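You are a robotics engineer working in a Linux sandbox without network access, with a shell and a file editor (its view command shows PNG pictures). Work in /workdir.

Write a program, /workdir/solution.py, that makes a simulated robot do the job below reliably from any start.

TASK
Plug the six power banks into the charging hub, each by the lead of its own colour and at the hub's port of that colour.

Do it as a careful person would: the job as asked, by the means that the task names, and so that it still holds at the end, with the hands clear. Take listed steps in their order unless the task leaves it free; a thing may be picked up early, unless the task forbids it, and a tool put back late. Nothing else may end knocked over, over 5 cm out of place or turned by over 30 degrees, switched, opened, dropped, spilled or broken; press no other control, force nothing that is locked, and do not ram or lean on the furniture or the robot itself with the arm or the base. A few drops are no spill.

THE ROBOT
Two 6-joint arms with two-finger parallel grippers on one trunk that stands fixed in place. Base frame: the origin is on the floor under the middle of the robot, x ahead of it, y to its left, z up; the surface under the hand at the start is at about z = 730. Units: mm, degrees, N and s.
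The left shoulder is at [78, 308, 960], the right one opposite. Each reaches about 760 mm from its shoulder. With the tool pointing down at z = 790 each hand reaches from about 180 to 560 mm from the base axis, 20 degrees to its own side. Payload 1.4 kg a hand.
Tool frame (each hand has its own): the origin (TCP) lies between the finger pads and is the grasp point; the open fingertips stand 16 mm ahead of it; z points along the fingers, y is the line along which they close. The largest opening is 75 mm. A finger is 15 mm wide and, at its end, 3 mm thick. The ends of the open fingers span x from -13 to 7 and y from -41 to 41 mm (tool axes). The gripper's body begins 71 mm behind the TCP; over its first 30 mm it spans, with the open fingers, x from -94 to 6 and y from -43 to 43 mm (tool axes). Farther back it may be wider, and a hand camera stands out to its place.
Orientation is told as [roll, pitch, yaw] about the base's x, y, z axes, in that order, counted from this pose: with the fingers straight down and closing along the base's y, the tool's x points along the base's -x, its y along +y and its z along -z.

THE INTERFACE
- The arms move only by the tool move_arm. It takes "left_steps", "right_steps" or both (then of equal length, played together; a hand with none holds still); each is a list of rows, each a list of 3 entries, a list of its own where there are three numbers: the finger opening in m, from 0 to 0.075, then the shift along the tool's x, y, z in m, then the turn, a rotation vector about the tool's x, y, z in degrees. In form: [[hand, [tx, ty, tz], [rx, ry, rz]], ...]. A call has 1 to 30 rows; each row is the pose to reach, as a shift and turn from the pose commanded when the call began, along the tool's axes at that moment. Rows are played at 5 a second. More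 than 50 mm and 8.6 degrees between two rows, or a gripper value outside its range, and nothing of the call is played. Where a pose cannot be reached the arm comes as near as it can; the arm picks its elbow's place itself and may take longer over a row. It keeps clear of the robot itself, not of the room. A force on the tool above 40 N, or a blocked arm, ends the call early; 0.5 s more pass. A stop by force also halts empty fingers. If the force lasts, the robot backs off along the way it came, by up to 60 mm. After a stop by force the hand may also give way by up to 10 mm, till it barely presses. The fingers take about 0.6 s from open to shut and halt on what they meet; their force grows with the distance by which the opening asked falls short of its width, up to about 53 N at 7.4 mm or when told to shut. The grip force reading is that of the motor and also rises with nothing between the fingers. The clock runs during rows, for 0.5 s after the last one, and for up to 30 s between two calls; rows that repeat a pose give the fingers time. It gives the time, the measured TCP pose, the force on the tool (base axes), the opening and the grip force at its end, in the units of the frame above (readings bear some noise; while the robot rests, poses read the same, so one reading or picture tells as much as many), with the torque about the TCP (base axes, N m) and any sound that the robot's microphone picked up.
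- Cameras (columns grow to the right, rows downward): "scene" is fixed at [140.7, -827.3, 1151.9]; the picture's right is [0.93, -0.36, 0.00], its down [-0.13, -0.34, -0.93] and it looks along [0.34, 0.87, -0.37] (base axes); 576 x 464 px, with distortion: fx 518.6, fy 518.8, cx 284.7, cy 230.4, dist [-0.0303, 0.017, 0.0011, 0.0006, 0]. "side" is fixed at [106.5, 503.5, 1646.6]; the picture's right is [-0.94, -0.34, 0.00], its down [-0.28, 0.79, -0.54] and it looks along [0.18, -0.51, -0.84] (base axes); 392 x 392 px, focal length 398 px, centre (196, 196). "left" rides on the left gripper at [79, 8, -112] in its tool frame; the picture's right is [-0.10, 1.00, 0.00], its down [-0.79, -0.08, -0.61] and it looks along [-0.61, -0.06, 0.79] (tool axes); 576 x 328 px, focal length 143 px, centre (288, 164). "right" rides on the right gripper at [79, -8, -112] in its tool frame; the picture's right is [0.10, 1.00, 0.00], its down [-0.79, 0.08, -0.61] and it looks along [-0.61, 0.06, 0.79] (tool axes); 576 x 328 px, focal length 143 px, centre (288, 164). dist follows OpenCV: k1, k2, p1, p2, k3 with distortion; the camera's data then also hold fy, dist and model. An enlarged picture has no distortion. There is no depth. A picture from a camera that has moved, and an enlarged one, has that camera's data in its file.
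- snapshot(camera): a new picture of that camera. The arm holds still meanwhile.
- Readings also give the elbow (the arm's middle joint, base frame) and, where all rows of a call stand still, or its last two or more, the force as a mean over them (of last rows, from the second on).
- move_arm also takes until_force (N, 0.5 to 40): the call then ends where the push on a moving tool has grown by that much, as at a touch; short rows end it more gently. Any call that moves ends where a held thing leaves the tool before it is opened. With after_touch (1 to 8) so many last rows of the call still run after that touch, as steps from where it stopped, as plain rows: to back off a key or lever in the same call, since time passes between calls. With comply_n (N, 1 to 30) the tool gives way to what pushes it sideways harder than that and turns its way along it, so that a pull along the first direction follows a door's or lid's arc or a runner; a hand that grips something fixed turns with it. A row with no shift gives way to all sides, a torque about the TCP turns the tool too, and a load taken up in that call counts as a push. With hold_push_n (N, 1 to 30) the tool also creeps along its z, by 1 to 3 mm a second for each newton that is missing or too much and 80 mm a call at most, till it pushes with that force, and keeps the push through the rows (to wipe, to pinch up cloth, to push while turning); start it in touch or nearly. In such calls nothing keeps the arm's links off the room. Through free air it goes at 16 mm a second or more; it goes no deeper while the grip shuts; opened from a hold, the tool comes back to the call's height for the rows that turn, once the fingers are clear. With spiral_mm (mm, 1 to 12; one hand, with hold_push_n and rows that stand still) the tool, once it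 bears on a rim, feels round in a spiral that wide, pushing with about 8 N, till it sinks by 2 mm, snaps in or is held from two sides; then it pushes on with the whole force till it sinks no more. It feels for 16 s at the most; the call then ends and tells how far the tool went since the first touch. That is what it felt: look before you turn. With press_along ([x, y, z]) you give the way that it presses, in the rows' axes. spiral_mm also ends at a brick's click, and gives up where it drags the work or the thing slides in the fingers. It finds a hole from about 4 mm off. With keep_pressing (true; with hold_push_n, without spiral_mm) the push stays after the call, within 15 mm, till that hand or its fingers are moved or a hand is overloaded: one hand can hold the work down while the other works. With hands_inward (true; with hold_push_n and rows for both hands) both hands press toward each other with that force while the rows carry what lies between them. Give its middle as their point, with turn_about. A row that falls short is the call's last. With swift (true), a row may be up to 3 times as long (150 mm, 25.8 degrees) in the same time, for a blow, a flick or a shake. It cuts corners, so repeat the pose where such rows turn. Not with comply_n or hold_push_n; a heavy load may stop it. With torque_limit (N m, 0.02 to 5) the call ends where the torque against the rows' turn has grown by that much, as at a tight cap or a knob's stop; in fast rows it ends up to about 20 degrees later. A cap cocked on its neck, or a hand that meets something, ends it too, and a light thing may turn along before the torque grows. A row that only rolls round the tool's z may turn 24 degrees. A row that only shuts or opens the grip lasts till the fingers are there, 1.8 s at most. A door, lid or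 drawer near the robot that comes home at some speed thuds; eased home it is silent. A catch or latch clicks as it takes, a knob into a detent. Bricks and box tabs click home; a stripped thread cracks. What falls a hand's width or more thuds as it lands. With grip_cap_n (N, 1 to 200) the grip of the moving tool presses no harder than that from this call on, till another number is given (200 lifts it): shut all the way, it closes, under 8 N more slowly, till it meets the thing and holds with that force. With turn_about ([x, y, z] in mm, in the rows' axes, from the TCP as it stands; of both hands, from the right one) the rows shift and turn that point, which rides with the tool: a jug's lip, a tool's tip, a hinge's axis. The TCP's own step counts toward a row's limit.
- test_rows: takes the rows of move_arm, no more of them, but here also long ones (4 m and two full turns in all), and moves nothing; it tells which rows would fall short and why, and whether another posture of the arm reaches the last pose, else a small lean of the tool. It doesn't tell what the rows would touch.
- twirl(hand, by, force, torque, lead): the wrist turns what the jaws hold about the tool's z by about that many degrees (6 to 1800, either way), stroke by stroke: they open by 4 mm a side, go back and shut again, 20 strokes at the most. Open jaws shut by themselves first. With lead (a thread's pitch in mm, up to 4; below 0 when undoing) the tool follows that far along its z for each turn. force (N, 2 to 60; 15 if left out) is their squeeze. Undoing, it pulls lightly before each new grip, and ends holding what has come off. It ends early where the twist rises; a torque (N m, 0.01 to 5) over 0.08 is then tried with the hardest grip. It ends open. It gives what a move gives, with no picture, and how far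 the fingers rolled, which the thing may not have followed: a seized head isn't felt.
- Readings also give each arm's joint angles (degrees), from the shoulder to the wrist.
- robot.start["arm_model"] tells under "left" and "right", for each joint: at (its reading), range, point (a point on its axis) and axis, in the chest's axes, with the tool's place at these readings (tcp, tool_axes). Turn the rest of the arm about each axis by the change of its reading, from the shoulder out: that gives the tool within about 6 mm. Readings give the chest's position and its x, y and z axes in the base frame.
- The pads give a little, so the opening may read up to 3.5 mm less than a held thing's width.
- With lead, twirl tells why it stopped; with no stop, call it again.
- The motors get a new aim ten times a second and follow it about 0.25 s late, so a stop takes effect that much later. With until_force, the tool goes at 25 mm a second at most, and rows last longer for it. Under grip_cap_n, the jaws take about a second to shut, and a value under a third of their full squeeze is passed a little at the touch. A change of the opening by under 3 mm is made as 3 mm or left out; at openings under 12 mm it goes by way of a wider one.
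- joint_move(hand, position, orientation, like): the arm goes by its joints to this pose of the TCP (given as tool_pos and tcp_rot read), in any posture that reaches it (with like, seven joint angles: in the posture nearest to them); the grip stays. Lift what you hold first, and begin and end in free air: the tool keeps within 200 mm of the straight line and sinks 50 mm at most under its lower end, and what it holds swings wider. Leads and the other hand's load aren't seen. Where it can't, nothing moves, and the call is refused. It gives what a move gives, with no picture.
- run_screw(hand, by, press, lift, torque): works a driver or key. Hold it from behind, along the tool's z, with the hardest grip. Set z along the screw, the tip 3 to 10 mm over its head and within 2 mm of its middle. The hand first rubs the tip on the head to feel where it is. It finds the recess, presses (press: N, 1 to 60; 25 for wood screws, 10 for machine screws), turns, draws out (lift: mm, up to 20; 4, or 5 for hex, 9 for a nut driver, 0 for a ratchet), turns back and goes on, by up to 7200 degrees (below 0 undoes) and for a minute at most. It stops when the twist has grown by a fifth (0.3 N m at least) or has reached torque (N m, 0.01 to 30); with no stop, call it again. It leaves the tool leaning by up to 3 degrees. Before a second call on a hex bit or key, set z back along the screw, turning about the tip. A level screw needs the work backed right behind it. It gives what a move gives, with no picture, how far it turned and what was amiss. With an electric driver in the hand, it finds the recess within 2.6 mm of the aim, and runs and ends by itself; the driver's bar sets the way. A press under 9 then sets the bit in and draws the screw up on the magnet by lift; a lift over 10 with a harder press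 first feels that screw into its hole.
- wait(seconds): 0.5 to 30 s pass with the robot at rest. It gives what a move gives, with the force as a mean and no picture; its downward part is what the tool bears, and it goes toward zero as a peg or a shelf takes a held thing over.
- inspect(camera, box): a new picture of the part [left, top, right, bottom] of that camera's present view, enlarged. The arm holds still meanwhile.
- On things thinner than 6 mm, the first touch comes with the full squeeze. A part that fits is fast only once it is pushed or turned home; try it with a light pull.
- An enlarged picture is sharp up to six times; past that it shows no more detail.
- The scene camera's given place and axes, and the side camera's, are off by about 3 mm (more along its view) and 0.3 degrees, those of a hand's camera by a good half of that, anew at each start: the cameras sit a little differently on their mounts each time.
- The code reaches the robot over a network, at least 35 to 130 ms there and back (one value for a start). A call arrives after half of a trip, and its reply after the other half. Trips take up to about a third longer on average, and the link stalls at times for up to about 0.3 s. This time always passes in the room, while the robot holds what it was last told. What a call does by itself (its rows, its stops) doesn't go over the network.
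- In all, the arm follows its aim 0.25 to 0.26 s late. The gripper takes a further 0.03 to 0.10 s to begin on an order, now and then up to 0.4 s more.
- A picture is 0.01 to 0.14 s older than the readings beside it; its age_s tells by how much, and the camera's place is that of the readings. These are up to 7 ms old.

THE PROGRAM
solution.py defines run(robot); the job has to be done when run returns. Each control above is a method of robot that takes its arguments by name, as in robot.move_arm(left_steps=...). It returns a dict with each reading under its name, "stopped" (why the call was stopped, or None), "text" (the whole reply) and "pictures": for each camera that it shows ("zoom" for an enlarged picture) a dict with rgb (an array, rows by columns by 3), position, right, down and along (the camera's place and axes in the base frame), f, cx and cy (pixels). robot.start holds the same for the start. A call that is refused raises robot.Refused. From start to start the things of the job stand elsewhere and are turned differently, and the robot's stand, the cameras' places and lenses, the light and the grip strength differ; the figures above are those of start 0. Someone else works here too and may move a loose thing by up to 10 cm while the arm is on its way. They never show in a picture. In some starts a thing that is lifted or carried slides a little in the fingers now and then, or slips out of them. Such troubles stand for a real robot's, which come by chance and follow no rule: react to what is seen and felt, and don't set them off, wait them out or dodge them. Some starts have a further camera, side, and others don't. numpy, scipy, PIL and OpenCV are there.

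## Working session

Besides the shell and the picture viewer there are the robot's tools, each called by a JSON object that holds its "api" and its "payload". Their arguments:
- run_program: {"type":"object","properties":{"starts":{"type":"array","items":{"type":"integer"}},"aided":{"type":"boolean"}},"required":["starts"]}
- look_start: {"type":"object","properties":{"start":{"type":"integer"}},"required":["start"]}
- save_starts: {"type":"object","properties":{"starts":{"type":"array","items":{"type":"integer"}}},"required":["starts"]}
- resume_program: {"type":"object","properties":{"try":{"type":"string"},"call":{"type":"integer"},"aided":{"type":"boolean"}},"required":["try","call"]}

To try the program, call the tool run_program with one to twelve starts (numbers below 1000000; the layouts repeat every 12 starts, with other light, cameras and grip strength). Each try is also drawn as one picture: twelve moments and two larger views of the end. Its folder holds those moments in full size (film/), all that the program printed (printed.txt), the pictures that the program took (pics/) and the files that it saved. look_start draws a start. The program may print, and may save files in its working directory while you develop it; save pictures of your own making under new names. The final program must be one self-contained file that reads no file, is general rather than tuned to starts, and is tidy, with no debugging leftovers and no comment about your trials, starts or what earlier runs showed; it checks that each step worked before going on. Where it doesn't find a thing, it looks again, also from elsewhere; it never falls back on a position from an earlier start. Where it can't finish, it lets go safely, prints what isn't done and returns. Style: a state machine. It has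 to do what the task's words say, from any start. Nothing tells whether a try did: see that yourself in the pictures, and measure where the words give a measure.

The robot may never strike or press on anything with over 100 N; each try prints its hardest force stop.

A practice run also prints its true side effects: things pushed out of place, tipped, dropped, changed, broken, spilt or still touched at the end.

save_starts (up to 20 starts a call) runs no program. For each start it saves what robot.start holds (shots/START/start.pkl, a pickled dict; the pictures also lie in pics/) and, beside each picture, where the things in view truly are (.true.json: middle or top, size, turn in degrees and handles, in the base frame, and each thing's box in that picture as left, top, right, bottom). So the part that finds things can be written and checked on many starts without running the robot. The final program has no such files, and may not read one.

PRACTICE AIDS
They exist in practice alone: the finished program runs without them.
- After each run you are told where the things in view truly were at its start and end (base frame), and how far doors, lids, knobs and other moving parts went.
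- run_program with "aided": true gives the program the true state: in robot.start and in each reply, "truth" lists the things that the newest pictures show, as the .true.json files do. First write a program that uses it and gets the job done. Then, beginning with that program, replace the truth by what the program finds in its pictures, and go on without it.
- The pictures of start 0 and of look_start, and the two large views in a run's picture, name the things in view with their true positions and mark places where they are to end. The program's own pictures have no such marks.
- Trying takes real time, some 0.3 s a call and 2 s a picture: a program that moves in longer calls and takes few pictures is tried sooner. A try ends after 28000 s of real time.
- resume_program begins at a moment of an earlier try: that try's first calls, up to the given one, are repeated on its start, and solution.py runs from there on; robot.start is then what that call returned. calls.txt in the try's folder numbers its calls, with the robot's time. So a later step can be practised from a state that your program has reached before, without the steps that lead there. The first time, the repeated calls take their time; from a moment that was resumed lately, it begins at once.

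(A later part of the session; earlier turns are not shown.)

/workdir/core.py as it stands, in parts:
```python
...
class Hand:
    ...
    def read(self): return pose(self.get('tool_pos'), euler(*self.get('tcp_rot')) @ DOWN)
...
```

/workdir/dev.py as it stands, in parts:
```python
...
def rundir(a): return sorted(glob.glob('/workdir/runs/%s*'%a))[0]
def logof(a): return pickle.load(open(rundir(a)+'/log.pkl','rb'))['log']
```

```bash
cd /workdir && cat src/h_job.py
```

```text
# ---------------------------------------------------------------- the job

CARRY_HEIGHT = 60.0
MOST_SETBACKS = 8
MOST_SHIFTS = 8


class End:
    """One end of a lead, with the port that it belongs in. plug is where it was last seen loose."""

    def __init__(self, colour, shape, port):
        self.colour, self.shape, self.port = colour, shape, np.array([0, port, PORT_HEIGHT])
        self.name = f'{COLOURS[colour]} {shape.name} plug'
        self.plug = self.partner = None
        self.seated = False
        self.setbacks = self.shifts = self.misgrips = 0

    def at_port(self, depth):
        """The plug's pose in line with its port, with its tip that far in."""
        return pose(self.port + [depth, 0, 0] - self.shape.tip)

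    def port_grasp(self, depth):
        return Grasp(Plug(self.colour, self.shape, self.at_port(depth)), play=11, level=PORT_HEIGHT - self.shape.half[2])

    def depth_in(self, view):
        """How far the plug is in its port, by where a view from above shows the back of its body; None if it doesn't."""
        length, width, height = self.shape.half
        u, v, places = cells(self.at_port(self.shape.seated) @ pose([-length, 0, 0.8 - height]),
                             (-11, 10), (-width - 4, width + 4), 0.25)
        own = cv2.remap(view.kind, view.project(places).astype(np.float32), None, cv2.INTER_NEAREST, borderValue=-1) == self.colour
        wide = own.sum(1) * 0.25 > width + 3.3
        if wide.sum() < 10:
            return None
        back = wide.argmax()
        middle = np.median(v[back:back + 16][own[back:back + 16]])
        return self.shape.seated + u[back, 0] if back and abs(middle) < 3 else None


class Job:
    """The state machine. Each state is a method that does one step, checks it and returns the next state."""

    def __init__(self, robot):
        self.robot = robot
        self.arms = [Arm(robot, side) for side in ('left', 'right')]
        self.station = Station(self.arms)
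        self.ends, self.plans = [], []
        self.arm = self.end = self.grasp = self.held = self.drop = self.lead = None
        self.setbacks = self.tries = 0

    def run(self, state=None):
        state = state or self.survey
        while state:
            checkpoint(self, state)  #D
            try:
                state = state()
            except (Trouble, self.robot.Refused) as trouble:
                print(f'{self.end.name if self.end else state.__name__}: {trouble}')
                dbg('TROUBLE', trouble)  #D
                self.setbacks += 1
                if self.end:
                    self.end.setbacks += 1
                state = self.recover if self.setbacks < 60 else None
        for end in self.ends:
            if not end.seated:
                print(f'Not done: the {end.name} is not in its port.')

    # ---- helpers

    def park(self, arm):
        arm.opening = OPEN
        arm.move(inv(arm.station) @ tool([330, arm.sign * 400, 930], 10), pace=45, rest=0)

    def use(self, arm):
        """Makes this the working arm, with the other one out of its way."""
        for other in self.arms:
            if other is not arm and self.arm is not arm:
                self.park(other)
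        self.arm = arm
        return arm

    def nearer_arm(self, y):
        """The arm on whose side that place lies. Near the middle, the working arm will do."""
        side = carry(self.arms[0].station, [0, y, 0])[1]
        return self.arm if self.arm and self.arm.sign * side > -100 else self.arms[int(side < 0)]

    def open_ends(self):
        return [end for end in self.ends if not end.seated and end.setbacks < MOST_SETBACKS]

    def solids(self):
        return FURNITURE + [carry(end.at_port(end.shape.seated), end.shape.bounds) for end in self.ends if end.seated]

    def look_down(self, place):
        """Goes to a standpoint over the table, and gives the plan of what shows from there."""
        arm = self.use(self.nearer_arm(place[1]))
        arm.offsets, arm.opening = arm.usual_offsets, OPEN
        arm.move(arm.within_reach(tool(place, -3)), pace=45)
        view = arm.look(arm.where()[:3, 3] * [1, 1, 0] - [10, 0, 0], 2)
        arm.register(view, self.station.parts)
        self.plans = [Plan(view, self.solids())] + self.plans[:8]
        return self.plans[0]

    def can_serve(self, arm, end):
        return arm.reserve(end.port_grasp(end.shape.seated).tool_pose(0)) >= 0

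    def can_take(self, arm, grasp, T=None):
        return (arm.room(grasp.tool_pose(0, grasp.sweep, T), grasp.opening, self.solids()) > 3
                and min(arm.reserve(grasp.tool_pose(height, grasp.sweep, T)) for height in (0, CARRY_HEIGHT)) >= 0)

    def free_place(self, servers):
        """A level pose for the plug on a clear part of the table, where a serving arm can take it again."""
        end, grasp, plug = self.end, self.grasp, self.end.plug
        if end.shifts >= MOST_SHIFTS:
            raise Trouble('it does not come to lie well')
        kind = np.full_like(self.plans[0].kind, Plan.UNSEEN)
        for plan in self.plans[::-1]:
            kind = np.where(plan.kind == Plan.UNSEEN, kind, plan.kind)
        taken = np.where(kind == Plan.UNSEEN, 0.1, (kind >= 0) & (kind != end.colour)).astype(np.float32)
        clutter = cv2.blur(taken, (45, 49)) + cv2.blur(taken, (21, 35))
        x, y = np.mgrid[-216:-64:8, -280:281:8].reshape(2, -1)
        far = np.hypot(x - plug.T[0, 3], y - plug.T[1, 3])
        other = end.partner.port if end.partner.seated or not end.partner.plug else end.partner.plug.T[:3, 3]
        apart = np.hypot(x - other[0], y - other[1])
        cost = (20 * clutter[x - Plan.LOW[0], y - Plan.LOW[1]] + abs(y - end.port[1]) / 300 + abs(x + 120) / 150
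                + np.maximum(apart - 260, 0) / 20 + 3 * (apart < 40) + 3 * (far < 30) + grasp.on_cable * far / 80)
        for share in (0, 0.3, 0.6):
            for i in np.argsort(cost)[:600:3]:
                place = pose([x[i], y[i], 0], euler(yaw=share * angles(plug.T)[2]))
                if self.can_take(self.arm, grasp, place) and (share or any(self.can_take(arm, Grasp(plug), place) for arm in servers)):
                    return place
        raise Trouble('there is no place to lay it')

    def check_grip(self):
        if self.arm.gap < 1.5:
            raise Trouble('it is no longer in the fingers')

    def measure_held(self, doubt):
        """Finds how the plug sits in the fingers. Where it isn't as expected, other seats are tried too."""
        arm, end = self.arm, self.end
        self.check_grip()
        expected = arm.where() @ self.held
        view = arm.look(expected[:3, 3], 6)
        best = Plug(end.colour, end.shape, expected)
        best.trust = best.measure([view], doubt * np.array([1, 1, 1, 1.5, 2, 1.5]), (2 * doubt, 1.5, 1, 0.6, 0.4))
        if best.trust < 0.45:
            dbg('  held first %.2f' % best.trust)  #D
            for pitch, rise in np.ndindex(5, 3):
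                plug = Plug(end.colour, end.shape, expected @ pose([0, 0, 4 * (rise - 1)], euler(pitch=9 * (pitch - 2))))
                plug.trust = plug.measure([view], [4, 1, 3, 2, 6, 2], (3, 2, 1, 0.6, 0.4)) - 0.03
                best = max(best, plug, key=lambda each: each.trust)
        change = inv(expected) @ best.T  #D
        dbg('  held %.2f' % best.trust, change[:3, 3], angles(change), 'gap', arm.gap, 'corner', carry(inv(best.T) @ arm.where(), CORNER) + end.shape.half * [1, 0, 1], mark(view, best))  #D
        if best.trust < 0.3:
            raise Trouble('it does not show in the fingers as it should')
        self.held = inv(arm.where()) @ best.T

    def tip_offset(self):
        """Looks at the port, and gives where the held plug's tip is from its mouth."""
        arm = self.arm
        self.check_grip()
        view = arm.look(self.end.port - [0, 0, 5], 3)
        if not arm.register(view, self.station.parts, (2, 1, 0.6)):
            raise Trouble('its port does not show')
        offset = carry(arm.where() @ self.held, self.end.shape.tip) - self.end.port
        dbg('  tip', offset, mark(view, Plug(self.end.colour, self.end.shape, arm.where() @ self.held)))  #D
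        return offset

    def joints_at(self, depth):
        """The joint angles that put the held plug in line with its port, with its tip that far in."""
        return self.arm.joints(self.end.at_port(depth) @ inv(self.held))

    def press(self, depth, force):
        """Aims the tip at that depth, and lets a force along the port rise and fall again."""
        q, lead = self.joints_at(depth) + self.lead, self.arm.lead_for([force, 0, 0], self.end.port)
        self.arm.play([self.arm.chain.forward(q + lead * share)
                       for share in (0.15, 0.3, 0.45, 0.6, 0.7, 0.8, 0.9, 1, 1, 1, 0.8, 0.6, 0.4, 0.2, 0.1, 0.1)])

    # ---- states

    def survey(self):
        """Finds the hub, calibrates both arms by it, and finds the banks."""
        station = self.station
        for y, x in ((-20, 400), (-140, 400), (80, 400), (-80, 330), (40, 330), (-260, 380)):
            if station.hub_colours is None:
                arm = self.use(self.arms[1])
                arm.move(arm.within_reach(inv(arm.station) @ tool([x, y, 900], 30)))
                station.sight(arm, arm.look(carry(inv(arm.station), [x + 140, y, 750]), 1.6))
        if station.hub_colours is None:
            raise Trouble('the hub does not show')
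        higher = 15 * self.setbacks
        for arm in self.arms[::-1]:
            self.use(arm)
            seen = 0
            for x, y, z, tilt, yaw in ((-70, 60, 120, 35, 0), (-90, 20, 90, 40, 15), (-90, 200, 130, 25, -20)):
                arm.move(arm.within_reach(tool([x, arm.sign * y, z + higher], tilt, arm.sign * yaw)))
                seen += station.sight(arm, arm.look([0, 0, 25], 2))
            if seen < 2:
                raise Trouble(f'the hub does not show from the {arm.side}')
            for y in (200, 240):
                arm.move(arm.within_reach(tool([-90, arm.sign * y, 130 + higher], 30)))
                view = arm.look([0, arm.sign * 160, 30], 2)
                arm.register(view, hub_parts(station.hub_colours))
                station.sight_banks(view)
                if sum(arm.sign * port > 0 for port in station.bank_ports.values()) == 3:
                    break
        if len(station.bank_ports) < len(COLOURS):
            raise Trouble('not all banks show')
        for port, colour in zip(HUB_PORTS, station.hub_colours):
            pair = End(colour, LARGE, port), End(colour, SMALL, station.bank_ports[colour])
            pair[0].partner, pair[1].partner = pair[::-1]
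            self.ends += pair
        return self.scan

    def scan(self):
        """Looks over the table for the loose plugs, and from more standpoints while one is missing."""
        self.end, loose, side = None, self.open_ends(), self.arm.sign
        for end in loose:
            end.plug = None
        standpoints = ([(-120, y, 170) for y in (200, 50, -200, -50)] + [(-210, y, 150) for y in (-250, -100, 50, 200)]
                       + [(-70, y, 130) for y in (290, 140, 0, -140, -290)])
        for x, y, z in standpoints:
            if all(end.plug for end in loose):
                break
            plan = self.look_down([x, side * y, z])
            for colour in {end.colour for end in loose}:
                for plug in plan.plugs(colour):
                    for end in loose:
                        if (end.colour, end.shape) == (colour, plug.shape) and (not end.plug or plug.trust > end.plug.trust):
                            end.plug = plug
        for end in loose:
            end.setbacks += end.plug is None
        return self.choose

    def choose(self):
        """Picks the plug to go on with: one that no loose lead lies against, and whose lead will bury few plugs."""
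        found = [end for end in self.open_ends() if end.plug]
        if not found:
            return self.review
        loose = [end.colour for end in found]
        trouble = {end: min(grasp.cost(loose) for grasp in grasps(end.plug)) + 3 * end.setbacks for end in found}

        def cost(end):
            a, b = end.port[1], end.partner.port[1]
            bow = np.array([[-90 - 80 * np.sin(t), a + (b - a) * t / np.pi] for t in np.linspace(0, np.pi, 20)]
                           + [[x, y] for x in range(-90, -20, 15) for y in (a, b)])
            buried = sum(norm(bow - other.plug.T[:2, 3], axis=1).min() < 22 for other in found if other.colour != end.colour)
            travel = norm(end.plug.T[:2, 3] - end.port[:2])
            return trouble[end] + 0.5 * trouble.get(end.partner, 0) + buried + travel / 100 - 10 * end.partner.seated

        dbg('choose', ' '.join('%s%s(%d,%d,%d):%.1f/%.1f' % (COLOURS[e.colour][0], e.shape.name[0].upper(), *e.plug.T[:2, 3], angles(e.plug.T)[2], trouble[e], cost(e)) for e in found))  #D
        self.end = min(found, key=cost)
        return self.study

    def study(self):
        """Looks closely at the plug, and settles which arm takes it, how, and where to."""
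        end = self.end
        for _ in range(3):
            x, y = end.plug.T[:2, 3]
            plan = self.look_down([min(x + 50, -30), y, 130])
            end.plug = next((plug for plug in plan.plugs(end.colour) if plug.shape is end.shape), end.plug)
            if norm(end.plug.T[:2, 3] - [x, y]) < 50:
                break
        view = self.arm.look(end.plug.T[:3, 3] - 25 * end.plug.T[:3, 0], 3.5)
        near = [plug for plug in Plan(view, self.solids()).plugs(end.colour) if plug.shape is end.shape]
        if not near:
            dbg('  lost', mark(view, end.plug))  #D
            raise Trouble('it is not where it was seen')
        end.plug = near[0]
        dbg('  study', end.plug.T[:3, 3], angles(end.plug.T), '%.2f' % end.plug.trust, mark(view, end.plug))  #D
        arms = sorted(self.arms, key=lambda arm: (not self.can_serve(arm, end), arm is not self.arm))
        servers = [arm for arm in arms if self.can_serve(arm, end)]
        chance = np.random.default_rng(self.setbacks)
        ways = sorted(grasps(end.plug), key=lambda grasp: grasp.cost() + end.misgrips * (1.5 * grasp.firm + chance.random()))
        for grasp in ways:
            for arm in arms:
                if self.can_take(arm, grasp):
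                    self.grasp = grasp
                    self.use(arm)
                    self.drop = None if grasp.firm and arm in servers else self.free_place(servers)
                    dbg('  grasp', arm.side, 'firm' if grasp.firm else (grasp.spot[:2, 3], angles(grasp.spot)[2].round()), 'play %d sweep %d cost %.1f first %.1f snag %d' % (grasp.opening - grasp.width + .1, grasp.sweep, grasp.cost(), ways[0].cost(), grasp.snag()), '' if self.drop is None else 'drop %s %d' % (self.drop[:2, 3], angles(self.drop)[2]))  #D
                    return self.hover
        raise Trouble('no hand can get at it')

    def hover(self):
        """Brings the open fingers over the plug, and measures its place from there."""
        arm, grasp, plug = self.arm, self.grasp, self.grasp.plug
        arm.offsets, arm.opening = arm.usual_offsets, grasp.opening
        arm.move(grasp.tool_pose(90, grasp.sweep), grasp.tool_pose(48, grasp.sweep))
        arm.register(arm.look(carry(arm.where(), [0, 0, 30]), 2), self.station.parts)
        view = arm.look(plug.T[:3, 3], 5)
        before = plug.T  #D
        share = plug.measure([view], [3, 3, 1, 3, 2, 4], (5, 3, 1.5, 1, 0.6))
        dbg('  hover %.2f' % share, plug.T[:3, 3] - before[:3, 3], plug.T[2, 3].round(1), angles(plug.T), mark(view, plug))  #D
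        if share < 0.3:
            raise Trouble('it is not where it was seen')
        return self.take

    def take(self):
        """Lowers the fingers round the plug, makes sure that it is still there, and shuts them."""
        arm, grasp, plug = self.arm, self.grasp, self.grasp.plug
        self.end.misgrips += 1
        lead, above = np.zeros(6), grasp.tool_pose(12, grasp.sweep)
        for attempt in range(4):
            arm.move(*[grasp.tool_pose(28, grasp.sweep)] * (attempt > 0), above, lead=lead, pace=8)
            lead = lead + 0.8 * (arm.joints(above) - arm.q)
            error = carry(inv(grasp.frame()) @ arm.where(), CORNER) - [grasp.sweep, 0, 12]
            dbg('  err', error)  #D
            if (abs(error[:2]) < [3, (grasp.opening - grasp.width) / 6]).all():
                break
        if grasp.sweep:
            arm.move(grasp.tool_pose(0, grasp.sweep), grasp.tool_pose(0, -1), lead=lead, pace=5, rest=0)
        low = 0 if grasp.level else -7 if grasp.on_cable else -3
        arm.move(grasp.tool_pose(low), lead=lead, pace=4)
        for attempt in range(0 if grasp.on_cable else 3):
            view = arm.look(plug.T[:3, 3], 6)
            before = plug.T  #D
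            share = plug.measure([view], [3, 2, 0.5, 2, 1, 4], (4, 3, 1.5, 1, 0.6))
            error = carry(inv(grasp.frame()) @ arm.where(), CORNER)
            dbg('  down %.2f' % share, plug.T[:3, 3] - before[:3, 3], 'corner', error, mark(view, plug))  #D
            if share < 0.25:
                raise Trouble('it is not where it was seen')
            if abs(error[0]) < 3:
                break
            arm.move(grasp.tool_pose(4, -error[0] / 2), grasp.tool_pose(low, -error[0] / 2), lead=lead, pace=4)
        arm.grip(0)
        dbg('  gap', arm.gap, carry(inv(grasp.frame()) @ arm.where(), CORNER))  #D
        if not -2.8 < arm.gap - grasp.width < 0.6:
            arm.look(plug.T[:3, 3], 4)  #D
            raise Trouble(f'the fingers shut to {arm.gap:.0f} mm on it')
        self.end.misgrips = 0
        self.held = inv(grasp.tool_pose(0)) @ pose(plug.T[:3, 3], euler(0, *angles(plug.T)[1:]))
        self.held[[0, 2], 3] = (inv(arm.where()) @ plug.T)[[0, 2], 3]
        if grasp.level:
            self.lead, self.tries = arm.chain.solve(arm.aim, arm.q)[0] - arm.q, 0
            self.measure_held(2)
            return self.push
        return self.lift

    def lift(self):
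        """Draws the plug out from under other cables, and raises it."""
        arm, grasp = self.arm, self.grasp
        back = pose(-grasp.snag() * flat(grasp.plug.T)[:3, 0])
        if grasp.snag():
            arm.move(back @ grasp.tool_pose(4), pace=10, rest=0)
        arm.move(back @ grasp.tool_pose(CARRY_HEIGHT), pace=15)
        self.check_grip()
        if self.drop is not None:
            return self.shift
        self.measure_held(2)
        return self.offer

    def shift(self):
        """Lays the plug on its free place."""
        arm, grasp, end = self.arm, self.grasp, self.end
        grasp.plug.T = self.drop
        arm.move(grasp.tool_pose(CARRY_HEIGHT), pace=25, rest=0)
        self.check_grip()
        arm.move(grasp.tool_pose(15), pace=15, rest=0)
        arm.move(grasp.tool_pose(-2), pace=6)
        arm.grip(grasp.width + 14)
        arm.move(grasp.tool_pose(90), rest=0)
        end.shifts += 1
        return self.study

    def offer(self):
        """Brings the plug in front of its port."""
        arm, end = self.arm, self.end
        arm.move(pose([0, 0, CARRY_HEIGHT - PORT_HEIGHT]) @ end.at_port(-45) @ inv(self.held), pace=25, rest=0)
        self.check_grip()
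        arm.move(pose([0, 0, 5]) @ end.at_port(-25) @ inv(self.held), pace=10)
        if not arm.register(arm.look(end.port, 2.2), self.station.parts):
            raise Trouble('its port does not show')
        self.measure_held(1.2)
        self.lead, self.tries = np.zeros(6), 0
        return self.align

    def align(self):
        """Touches the port with the tip again and again, each time aiming off by the last error."""
        arm, end = self.arm, self.end
        aside = np.array([(0, 0, 0), (0, 0, 0), (0, 0, 0.9), (0, 0, -0.9), (0, -0.9, 0), (0, 0.9, 0)][self.tries])
        for touch in range(0 if self.tries else -1, 9):
            depths = (-12, -12, -10, -8, -6, -4) + ((-2, 0, 2, 2) if touch >= 0 else (-4,))
            sway = np.eye(6)[0] * np.sign(self.joints_at(-12) - self.joints_at(0)) * 0.7
            press = arm.lead_for([1, 0, 0], end.port)
            arm.play([arm.chain.forward(self.joints_at(depth) + self.lead + press * (depth > 0) + sway * np.clip(-depth / 4 - 2, 0, 1))
                      for depth in depths])
            error = self.tip_offset() - aside
            if touch < 0:
                self.lead = self.joints_at(-4) - arm.q
                continue
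            if abs(error[0]) > 4.5:
                raise Trouble('something is in the way of its port')
            ray = end.port - (arm.where() @ arm.mount)[:3, 3]
            nearer = -ray / ray[0] * (error[0] - 0.3) * (0.9 if touch < 1 else 0.4)
            self.held = inv(arm.where()) @ pose(nearer) @ arm.where() @ self.held
            error += nearer
            if abs(error[1:]).max() < 0.8 + 0.07 * touch:
                dbg('  go', error)  #D
                return self.push
            self.lead = self.lead + 0.6 * (arm.joints(pose(-error * [0, 1, 1]) @ arm.where()) - arm.q)
        raise Trouble('it does not come in line with its port')

    def push(self):
        """Pushes the plug home, harder each time as long as it is going in."""
        arm, end = self.arm, self.end
        for force in (22, 26, 30):
            self.press(2, force)
            snapped, depth = arm.snapped, self.tip_offset()[0]
            dbg('  F', force)  #D
            if snapped and depth > end.shape.seated - 3:
                return self.release
            if depth < 2:
                break
        self.measure_held(1.2)
        depth = self.tip_offset()[0]
        if depth > end.shape.seated - 1.5:
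            return self.release
        if depth > 2:
            self.press(-6, -14)
        self.tries += 1
        if self.tries > 5:
            raise Trouble('it does not go into its port')
        return self.align

    def release(self):
        """Takes the load off the plug in its port, and lets go of it."""
        arm, end = self.arm, self.end
        depth = carry(arm.where() @ self.held, end.shape.tip)[0]
        arm.move(end.at_port(depth) @ inv(self.held), lead=self.lead, rest=1)
        arm.grip(2 * end.shape.half[1] + 10)
        arm.move(pose([0, 0, 25]) @ arm.where(), pose([-10, 0, 70]) @ arm.where(), pace=18, rest=0)
        end.seated = True
        if end.partner not in self.open_ends() or not end.partner.plug:
            return self.scan
        self.end = end.partner
        return self.study

    def review(self):
        """Looks at every port from two sides, and goes back to a plug that is not home."""
        self.end, depths = None, {end: [] for end in self.ends}
        for y in self.arm.sign * np.array([265, 175, 65, 0, -65, -175, -265]):
            self.look_down([-30, y, 130])
            view = self.arm.look([-25, y, PORT_HEIGHT], 3)
            for end in self.ends:
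                if abs(end.port[1] - y) < 95:
                    depths[end].append(end.depth_in(view))
        dbg('review', [(COLOURS[e.colour][0] + e.shape.name[0].upper(), [d and round(float(d - e.shape.seated), 1) for d in depths[e]]) for e in self.ends])  #D
        for end, seen in depths.items():
            seen = [depth for depth in seen if depth is not None]
            end.seated = len(seen) >= 2 and np.mean(seen) > end.shape.seated - 2.2
        for end in self.open_ends():
            end.setbacks += 1
            seen = [depth for depth in depths[end] if depth is not None]
            if len(seen) >= 2:
                self.end, self.grasp = end, end.port_grasp(np.mean(seen))
                self.use(max(self.arms, key=lambda arm: arm.reserve(self.grasp.tool_pose(0))))
                return self.hover
        return self.scan if self.open_ends() else self.finish

    def recover(self):
        """Lays down what the hand holds, and gets clear."""
        arm = self.arm
        holding, arm.opening = arm.opening == 0 and arm.gap > 1.5, arm.opening
        if holding and not arm.stopped and carry(arm.where(), CORNER)[2] > 8:
            x, y, _ = carry(arm.where(), CORNER)
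            arm.move(pose([min(-90 - x, 0), 0, 0]) @ arm.where(), pace=10)
            arm.move(pose([0, 0, -carry(arm.where(), CORNER)[2]]) @ arm.where(), pace=10)
        arm.grip(min(arm.gap + 12, OPEN))
        arm.move(pose([0, 0, max(110 - arm.where()[2, 3], 0)]) @ arm.where(), pace=20, rest=0)
        return self.scan if self.ends else self.survey

    def finish(self):
        for arm in self.arms:
            self.park(arm)


def run(robot):
    Job(robot).run()
```

```bash
cd /workdir && cat e3.py e10.py e9.py e8.py; ls runs | tail -12; nproc; free -g; grep -c TROUBLE runs/020*/out.txt; grep -h TROUBLE runs/020*/out.txt | sort | uniq -c | sort -rn
```

```text
# e3.py RUN idx...   (idx 'f12' = full picture without crop)
from dev import *
D=logof(sys.argv[1]); ims=[]
for a in sys.argv[2:]:
    full=a[0]=='f'; i=int(a.lstrip('f'))
    L=D[i]; v=view_of(L); im=v.rgb[::-1,::-1].copy()
    if 'plug' in L and not full:
        shape=SMALL if L.get('shape')=='small' else LARGE; c=L.get('colour',2)
        fit=Fit([v],[Part(shape.body,c)],lambda x,_:L['plug']@pose(x),[.001]*3,(1,))
        s=max(1,int(round(7*norm(L['plug'][:3,3]-v.T[:3,3])/v.f))); v.rgb=(255*(v.rgb/255.)**.7).astype(np.uint8); im=draw(v,L['plug'],[Part(shape.body,c)],fit.edges,s,False); u=np.maximum(v.project(L['plug'][:3,3])*s,0).astype(int)
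        im=np.pad(im,((140,400),(225,400),(0,0)))[u[1]:u[1]+280,u[0]:u[0]+450][::-1,::-1].copy()
    else: im=cv2.resize(im,(450,256),interpolation=cv2.INTER_AREA)
    cv2.putText(im,'%d %s'%(i,L['tag']),(2,14),0,.5,(255,255,255)); ims.append(im)
sheet(ims,3)
from dev import *
ims=[]
for a in sys.argv[1:]:
    r,i=a.split(':'); L=logof(r)[int(i)]; v=view_of(L); shape=SMALL if L.get('shape')=='small' else LARGE
    s=max(1,int(round(6*norm(L['plug'][:3,3]-v.T[:3,3])/v.f))); v.rgb=(255*(v.rgb/255.)**.7).astype(np.uint8); im=draw(v,L['plug'],[Part(shape.body,2)],(),s,False); u=np.maximum(v.project(L['plug'][:3,3])*s,0).astype(int)
    im=np.pad(im,((120,400),(110,400),(0,0)))[u[1]:u[1]+240,u[0]:u[0]+220][::-1,::-1].copy(); cv2.putText(im,a[4:],(2,14),0,.5,(255,255,255)); ims.append(im)
sheet(ims,6)
from dev import *
S=[]
for n in range(4):
    D=logof('020_start%d'%n)
    for i,L in enumerate(D):
        if L['tag']=='lift' and 'plug' in L: S.append((n,i,L))
print(len(S)); ims=[]; pur=[]
for n,i,L in S[::2][:32]:
    v=view_of(L); u=v.project(L['plug'][:3,3]).astype(int); c=L['colour']
    crop=lambda im:im[max(u[1]-65,0):u[1]+85,u[0]-75:u[0]+75][::-1,::-1]
    p=v.layers(c)[...,3]; g=np.repeat((np.clip(p/0.4,0,1)*255).astype(np.uint8)[...,None],3,2)
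    im=np.hstack([crop((255*(v.rgb/255.)**.7).astype(np.uint8)),crop(g)]).copy(); cv2.putText(im,'%d:%d'%(n,i),(2,12),0,.4,(255,255,255)); ims.append(im)
sheet(ims,4)
# pushes: error before, outcome
import sys,glob,re
for d in sorted(glob.glob('/workdir/runs/%s*'%sys.argv[1])):
    L=open(d+'/out.txt').read().split('\n'); print(d[-10:]); name=''; n=0; held=''; arm=''
    for i,l in enumerate(L):
        if l.startswith('> study'): name=''.join(w[0] for w in l.split()[2:4]); 
        if l.startswith('  grasp'): arm=l.split()[1][0]
        if l.startswith('> offer'): n=0; call=l.split()[2]
        if l.startswith('  held') and 'first' not in l: held=l.split()[1]+' c'+l.split('corner')[1].split('#')[0].strip()
        if l.startswith('  tip'): n+=1
        if l.startswith('  go'):
            out=[]
            for m in L[i+1:i+16]:
                if m.startswith(('>','  go','TROUBLE')) or (m.startswith('  held')): break
                if m.startswith('  tip'): out.append(m[6:])
                if m.startswith('   !'): out.append('SNAP' if m.endswith('snap') and ' None ' in m else 'STOP '+m[m.find('row'):][:7]+('blocked' if 'blocked' in m else 'force')+(' snap' if m.endswith('snap') else ''))
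            print(' ',call,name,arm,held,'n%d'%n,l[5:],'->',' '.join(out)); n=0
014_start7
014_start8
014_start9
015_start0
016_start0
017_start0
018_start0
019_start0
020_start0
020_start1
020_start2
020_start3
2
               total        used        free      shared  buff/cache   available
Mem:               3           0           3           0           0           3
Swap:              0           0           0
runs/020_start0/out.txt:12
runs/020_start1/out.txt:16
runs/020_start2/out.txt:14
runs/020_start3/out.txt:17
     12 TROUBLE it is not where it was seen
      6 TROUBLE something is in the way of its port
      5 TROUBLE the right arm was stopped: stopped in row 11 (right hand): the arm was blocked; the commanded pose is now the measured one
      5 TROUBLE its port does not show
      5 TROUBLE it does not go into its port
      5 TROUBLE it does not come in line with its port
      4 TROUBLE the left arm was stopped: stopped in row 11 (left hand): the arm was blocked; the commanded pose is now the measured one
      4 TROUBLE the fingers shut to 1 mm on it
      2 TROUBLE the right arm was stopped: stopped in row 12 (right hand): the arm was blocked; the commanded pose is now the measured one
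      1 TROUBLE the right arm was stopped: stopped in row 5 (right hand): the force on the tool passed its limit at 59 N (the readings are from after the stop); the commanded pose is now the measured one
      1 TROUBLE the right arm was stopped: stopped in row 10 (right hand): the force on the tool passed its limit at 40 N (the readings are from after the stop); the commanded pose is now the measured one
      1 TROUBLE the right arm was stopped: stopped in row 10 (right hand): the arm was blocked; the commanded pose is now the measured one
      1 TROUBLE the right arm was stopped: stopped in row 1 (right hand): the force on the tool passed its limit at 42 N (the readings are from after the stop); the commanded pose is now the measured one
      1 TROUBLE the left arm was stopped: stopped in row 5 (left hand): the force on the tool passed its limit at 54 N (the readings are from after the stop); the commanded pose is now the measured one
      1 TROUBLE the left arm was stopped: stopped in row 4 (left hand): the force on the tool passed its limit at 51 N (the readings are from after the stop); the commanded pose is now the measured one
      1 TROUBLE the left arm was stopped: stopped in row 3 (left hand): the force on the tool passed its limit at 45 N (the readings are from after the stop); the commanded pose is now the measured one
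      1 TROUBLE the left arm was stopped: stopped in row 2 (left hand): the held thing left the tool; the commanded pose is now the measured one
      1 TROUBLE the fingers shut to 2 mm on it
      1 TROUBLE the fingers shut to 0 mm on it
      1 TROUBLE it is no longer in the fingers
```

```bash
cd /workdir && python e10.py 020_start0:203 020_start0:204 020_start0:205 020_start1:192 020_start1:200 020_start1:208 020_start2:201 020_start2:357 020_start3:50 020_start3:155 020_start3:220 020_start3:262 020_start3:225 020_start3:314
```

```text
(no output)
```

View /workdir/v/m.png

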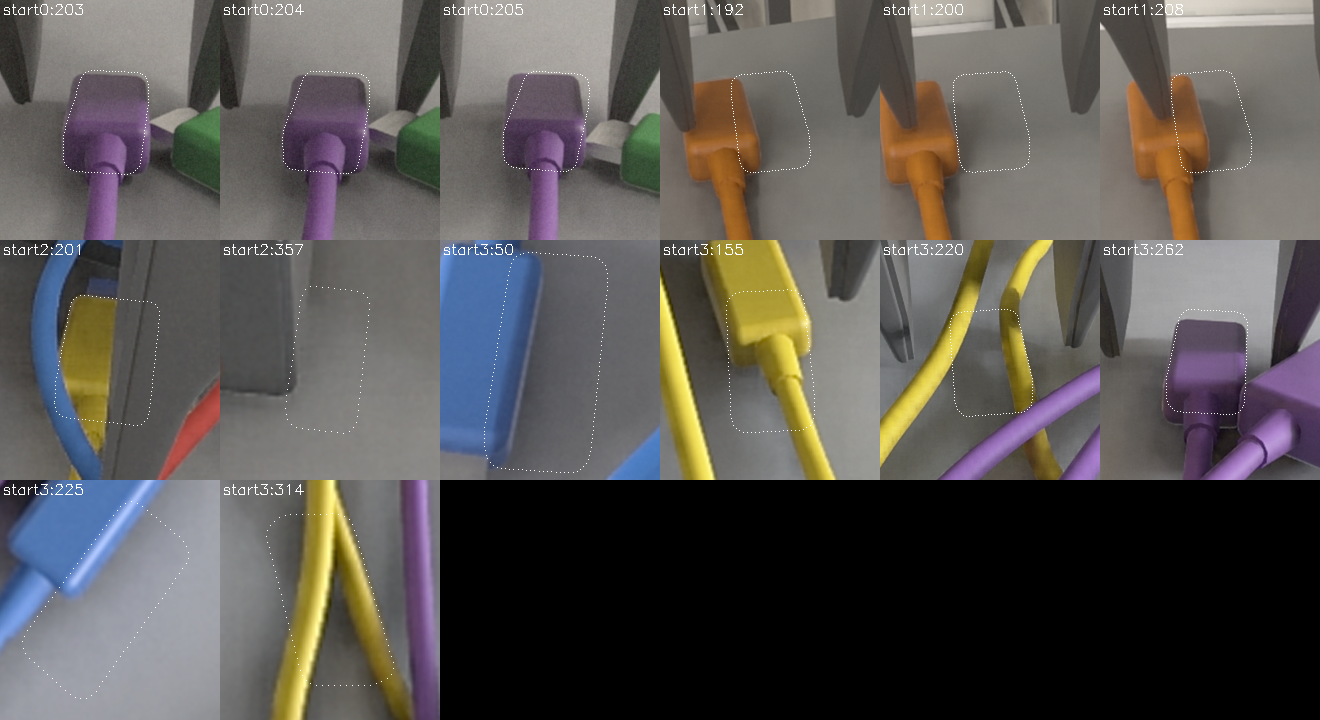

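```bash
cd /workdir && grep -n -B12 -A2 -E "#(192|200|208)$" runs/020_start1/out.txt | cut -c1-170 | head -70; echo ======; grep -B8 -A2 -E "#(50|155|220|262|225|314)$" runs/020_start3/out.txt | cut -c1-170
```

```text
240-  go [1.1 -0.4 0.8]
241-   ! 549.3 None snap
242-  tip [8.3 -0.3 0.3] #187
243-  F 22
244-> study orange small plug @443 554s
245-  study [-123.5 276.7 4.2] [2.9 -0.0 82.0] 1.33 #189
246-  grasp left firm play 14 sweep 0 cost 0.0 first 0.0 snag 0 drop [-128.0 -208.0] 0
247-  hover 0.62 [-0.4 -2.4 1.1] 5.3 [1.4 -0.7 83.5] #191
248-  err [3.1 -21.4 -2.9]
249-  err [-0.1 -5.4 1.0]
250-  err [-0.7 -2.4 -0.5]
251-  err [-0.6 2.6 -1.1]
252:  down 0.05 [-1.2 -0.1 0.1] corner [0.7 0.2 7.0] #192
253-TROUBLE it is not where it was seen
254-> scan  @457 574s
255-choose gL(-142,-245,20):0.0/6.6 gS(-134,-284,13):0.0/8.2 rL(-59,205,35):0.9/4.4 rS(-61,236,55):3.2/4.3 yS(-137,126,61):20.9/12.4 oS(-132,278,87):3.0/-1.8
256-> study orange small plug @464 584s
257-  study [-133.8 276.9 4.4] [6.0 0.0 87.8] 1.41 #197
258-  grasp left firm play 14 sweep 0 cost 0.0 first 0.0 snag 0 drop [-128.0 -208.0] 0
259-  hover 0.57 [-0.5 -1.7 0.9] 5.3 [1.3 -1.1 88.2] #199
260-  err [0.7 -25.6 -1.9]
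261-  err [0.7 -3.3 -0.6]
262-  err [-0.0 0.3 -0.7]
263:  down 0.00 [0.0 0.0 0.0] corner [0.3 -0.2 7.6] #200
264-TROUBLE it is not where it was seen
265-> scan  @478 604s
266-choose gL(-142,-244,18):0.0/6.6 gS(-134,-284,14):0.0/8.2 rL(-59,205,35):0.8/4.4 rS(-62,235,55):3.2/4.3 yS(-137,126,61):20.9/12.4 oS(-146,277,92):6.0/1.2
267-> study orange small plug @485 614s
268-  study [-147.6 277.0 4.4] [5.2 0.1 94.1] 1.27 #205
269-  grasp left firm play 14 sweep 0 cost 0.0 first 0.0 snag 0 drop [-128.0 -208.0] 0
270-  hover 0.55 [-4.6 -1.3 1.3] 5.7 [2.7 -1.9 95.0] #207
271-  err [-1.9 -24.7 -4.0]
272-  err [1.0 -2.1 -1.1]
273:  down 0.16 [-3.8 -0.2 0.2] corner [0.5 -5.7 9.2] #208
274-TROUBLE it is not where it was seen
275-> scan  @498 631s
======
  go [0.3 0.4 -0.3]
   ! 136.4 stopped in row 11 (right hand): the arm was blocked; the commanded pose is now the measured one None
TROUBLE the right arm was stopped: stopped in row 11 (right hand): the arm was blocked; the commanded pose is now the measured one
> scan  @105 140s
choose gL(-53,-203,-14):0.0/3.0 gS(-64,-247,-17):0.0/4.7 bS(-31,-175,-52):3.0/-5.7 rL(-47,197,-37):0.0/2.9 rS(-74,162,-39):0.1/2.4 pL(-88,-162,14):0.0/3.7 pS(-106,-108,10
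> study blue small plug @112 149s
  study [-24.1 -173.6 4.1] [-0.1 0.0 -50.5] 1.51 #48
  grasp right (array([-31.9, 0.0]), np.float64(180.0)) play 14 sweep 0 cost 5.3 first 0.0 snag 0 drop [-208.0 40.0] -15
  hover 0.06 [-0.1 3.7 0.2] 4.3 [0.0 0.2 -47.9] #50
TROUBLE it is not where it was seen
> scan  @121 168s
--
  err [1.5 -1.7 -1.8]
  gap 1.1 [-0.3 -0.3 1.2]
TROUBLE the fingers shut to 1 mm on it
> scan  @384 540s
choose gL(-53,-203,-14):0.0/3.0 gS(-64,-247,-17):0.0/4.7 bS(-92,-166,-30):12.4/4.3 rL(-26,177,-48):1.0/5.1 rS(-20,261,-5):3.0/4.7 pL(-95,-144,22):0.6/3.2 pS(-108,-107,7):
> study yellow small plug @391 550s
  study [-34.9 -72.6 4.0] [-0.0 0.3 -14.8] 0.94 #153
  grasp left (array([-67.0, 4.6]), np.float64(0.0)) play 14 sweep 0 cost 6.7 first 0.6 snag 0 drop [-72.0 -64.0] 0
  hover 0.12 [-0.7 0.7 -0.2] 3.8 [0.4 0.3 -17.8] #155
TROUBLE it is not where it was seen
> scan  @399 559s
--
> scan  @519 725s
choose gL(-41,89,30):6.0/6.4 gS(-88,-215,-59):0.0/7.4 bS(-93,-129,-35):12.4/3.4 rL(-26,178,-44):0.4/4.6 rS(-20,261,-3):3.0/4.4 pL(-91,-101,-70):3.2/5.8 pS(-75,-91,-35):0.
> study yellow small plug @523 730s
  study [-107.2 -43.7 3.8] [-0.0 -0.2 175.9] 0.95 #217
  grasp left (array([-2.9, 0.0]), np.float64(180.0)) play 14 sweep 0 cost 4.0 first 1.2 snag 21 drop [-120.0 112.0] 52
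  hover 0.36 [4.1 -0.6 0.4] 4.2 [-0.2 -0.4 179.0] #219
  err [4.4 1.3 8.8]
  err [2.5 0.6 3.1]
  down 0.25 [2.7 -0.7 0.1] corner [2.3 -2.0 0.2] #220
  gap 2.2 [2.2 0.3 -0.8]
TROUBLE the fingers shut to 2 mm on it
> scan  @537 750s
choose gL(-41,89,34):6.0/6.4 gS(-88,-216,-60):0.0/7.5 bS(-93,-129,-29):12.7/3.7 rL(-27,178,-45):1.2/5.3 rS(-20,261,-5):3.0/4.8 pL(-90,-102,-68):3.5/5.0 pS(-75,-91,-35):0.
> study blue small plug @541 755s
  lost #225
TROUBLE it is not where it was seen
> scan  @547 764s
--
> scan  @624 866s
choose gL(-41,88,33):6.0/6.4 gS(-87,-215,-56):0.0/7.4 bS(-93,-129,-30):15.7/6.7 pL(-90,-102,-68):3.7/5.3 pS(-74,-91,-26):0.6/4.3 yS(-21,-66,-22):12.8/5.2 oL(-117,243,23):
> study purple small plug @628 871s
  study [-73.8 -91.6 3.8] [-0.3 -0.0 -32.5] 1.11 #259
  grasp right firm play 14 sweep 15 cost 0.6 first 0.6 snag 0 
  hover 0.55 [-0.7 0.9 0.7] 4.5 [-1.5 -0.2 -33.1] #261
  err [7.5 -1.4 -2.1]
  err [1.9 0.5 -0.1]
  down 0.19 [0.4 -0.8 0.1] corner [12.7 1.9 1.3] #262
TROUBLE it is not where it was seen
> scan  @642 891s
--
  tip [0.5 1.7 -1.1] #307
  F 22
  held 0.60 [-0.6 -0.2 0.1] [0.2 0.2 -0.3] gap 14.7 corner [17.6 0.1 1.1] #308
  tip [-0.1 1.4 -1.1] #309
TROUBLE it does not go into its port
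> scan  @733 1013s
choose gL(-44,78,32):6.2/6.6 gS(-78,-228,-56):0.0/7.6 bS(-56,-90,-1):17.6/8.7 pL(-78,-7,3):3.3/7.2 pS(-65,-72,-19):6.2/9.8 yS(-21,-66,-18):12.8/6.2 oL(-117,244,23):0.0/6.
> study yellow small plug @737 1018s
  lost #314
TROUBLE it is not where it was seen
> scan  @744 1026s
```

```bash
cd /workdir && cat > e11.py <<'EOF'
# collect in-hand / at-table pictures of run 020 in a small file
from dev import *
import re
S=[]
for n in range(4):
    D=logof('020_start%d'%n); txt=open(rundir('020_start%d'%n)+'/out.txt').read()
    for l in txt.split('\n'):
        m=re.match(r'  (held|down|hover) ([\d.]+) .*#(\d+)$',l)
        if m:
            L=D[int(m[3])]; L.pop('rgb',None); L['name']='%d:%s'%(n,m[3]); L['what']=m[1]; L['share']=float(m[2]); L['line']=l; S.append(L)
pickle.dump(S,open('held020.pkl','wb'))
from collections import Counter
print(Counter((L['what'],L['tag']) for L in S))
EOF
python e11.py; python e9.py
```

```text
Counter({('down', 'take'): 99, ('hover', 'hover'): 90, ('held', 'lift'): 58, ('held', 'offer'): 58, ('held', 'push'): 37})
58
```

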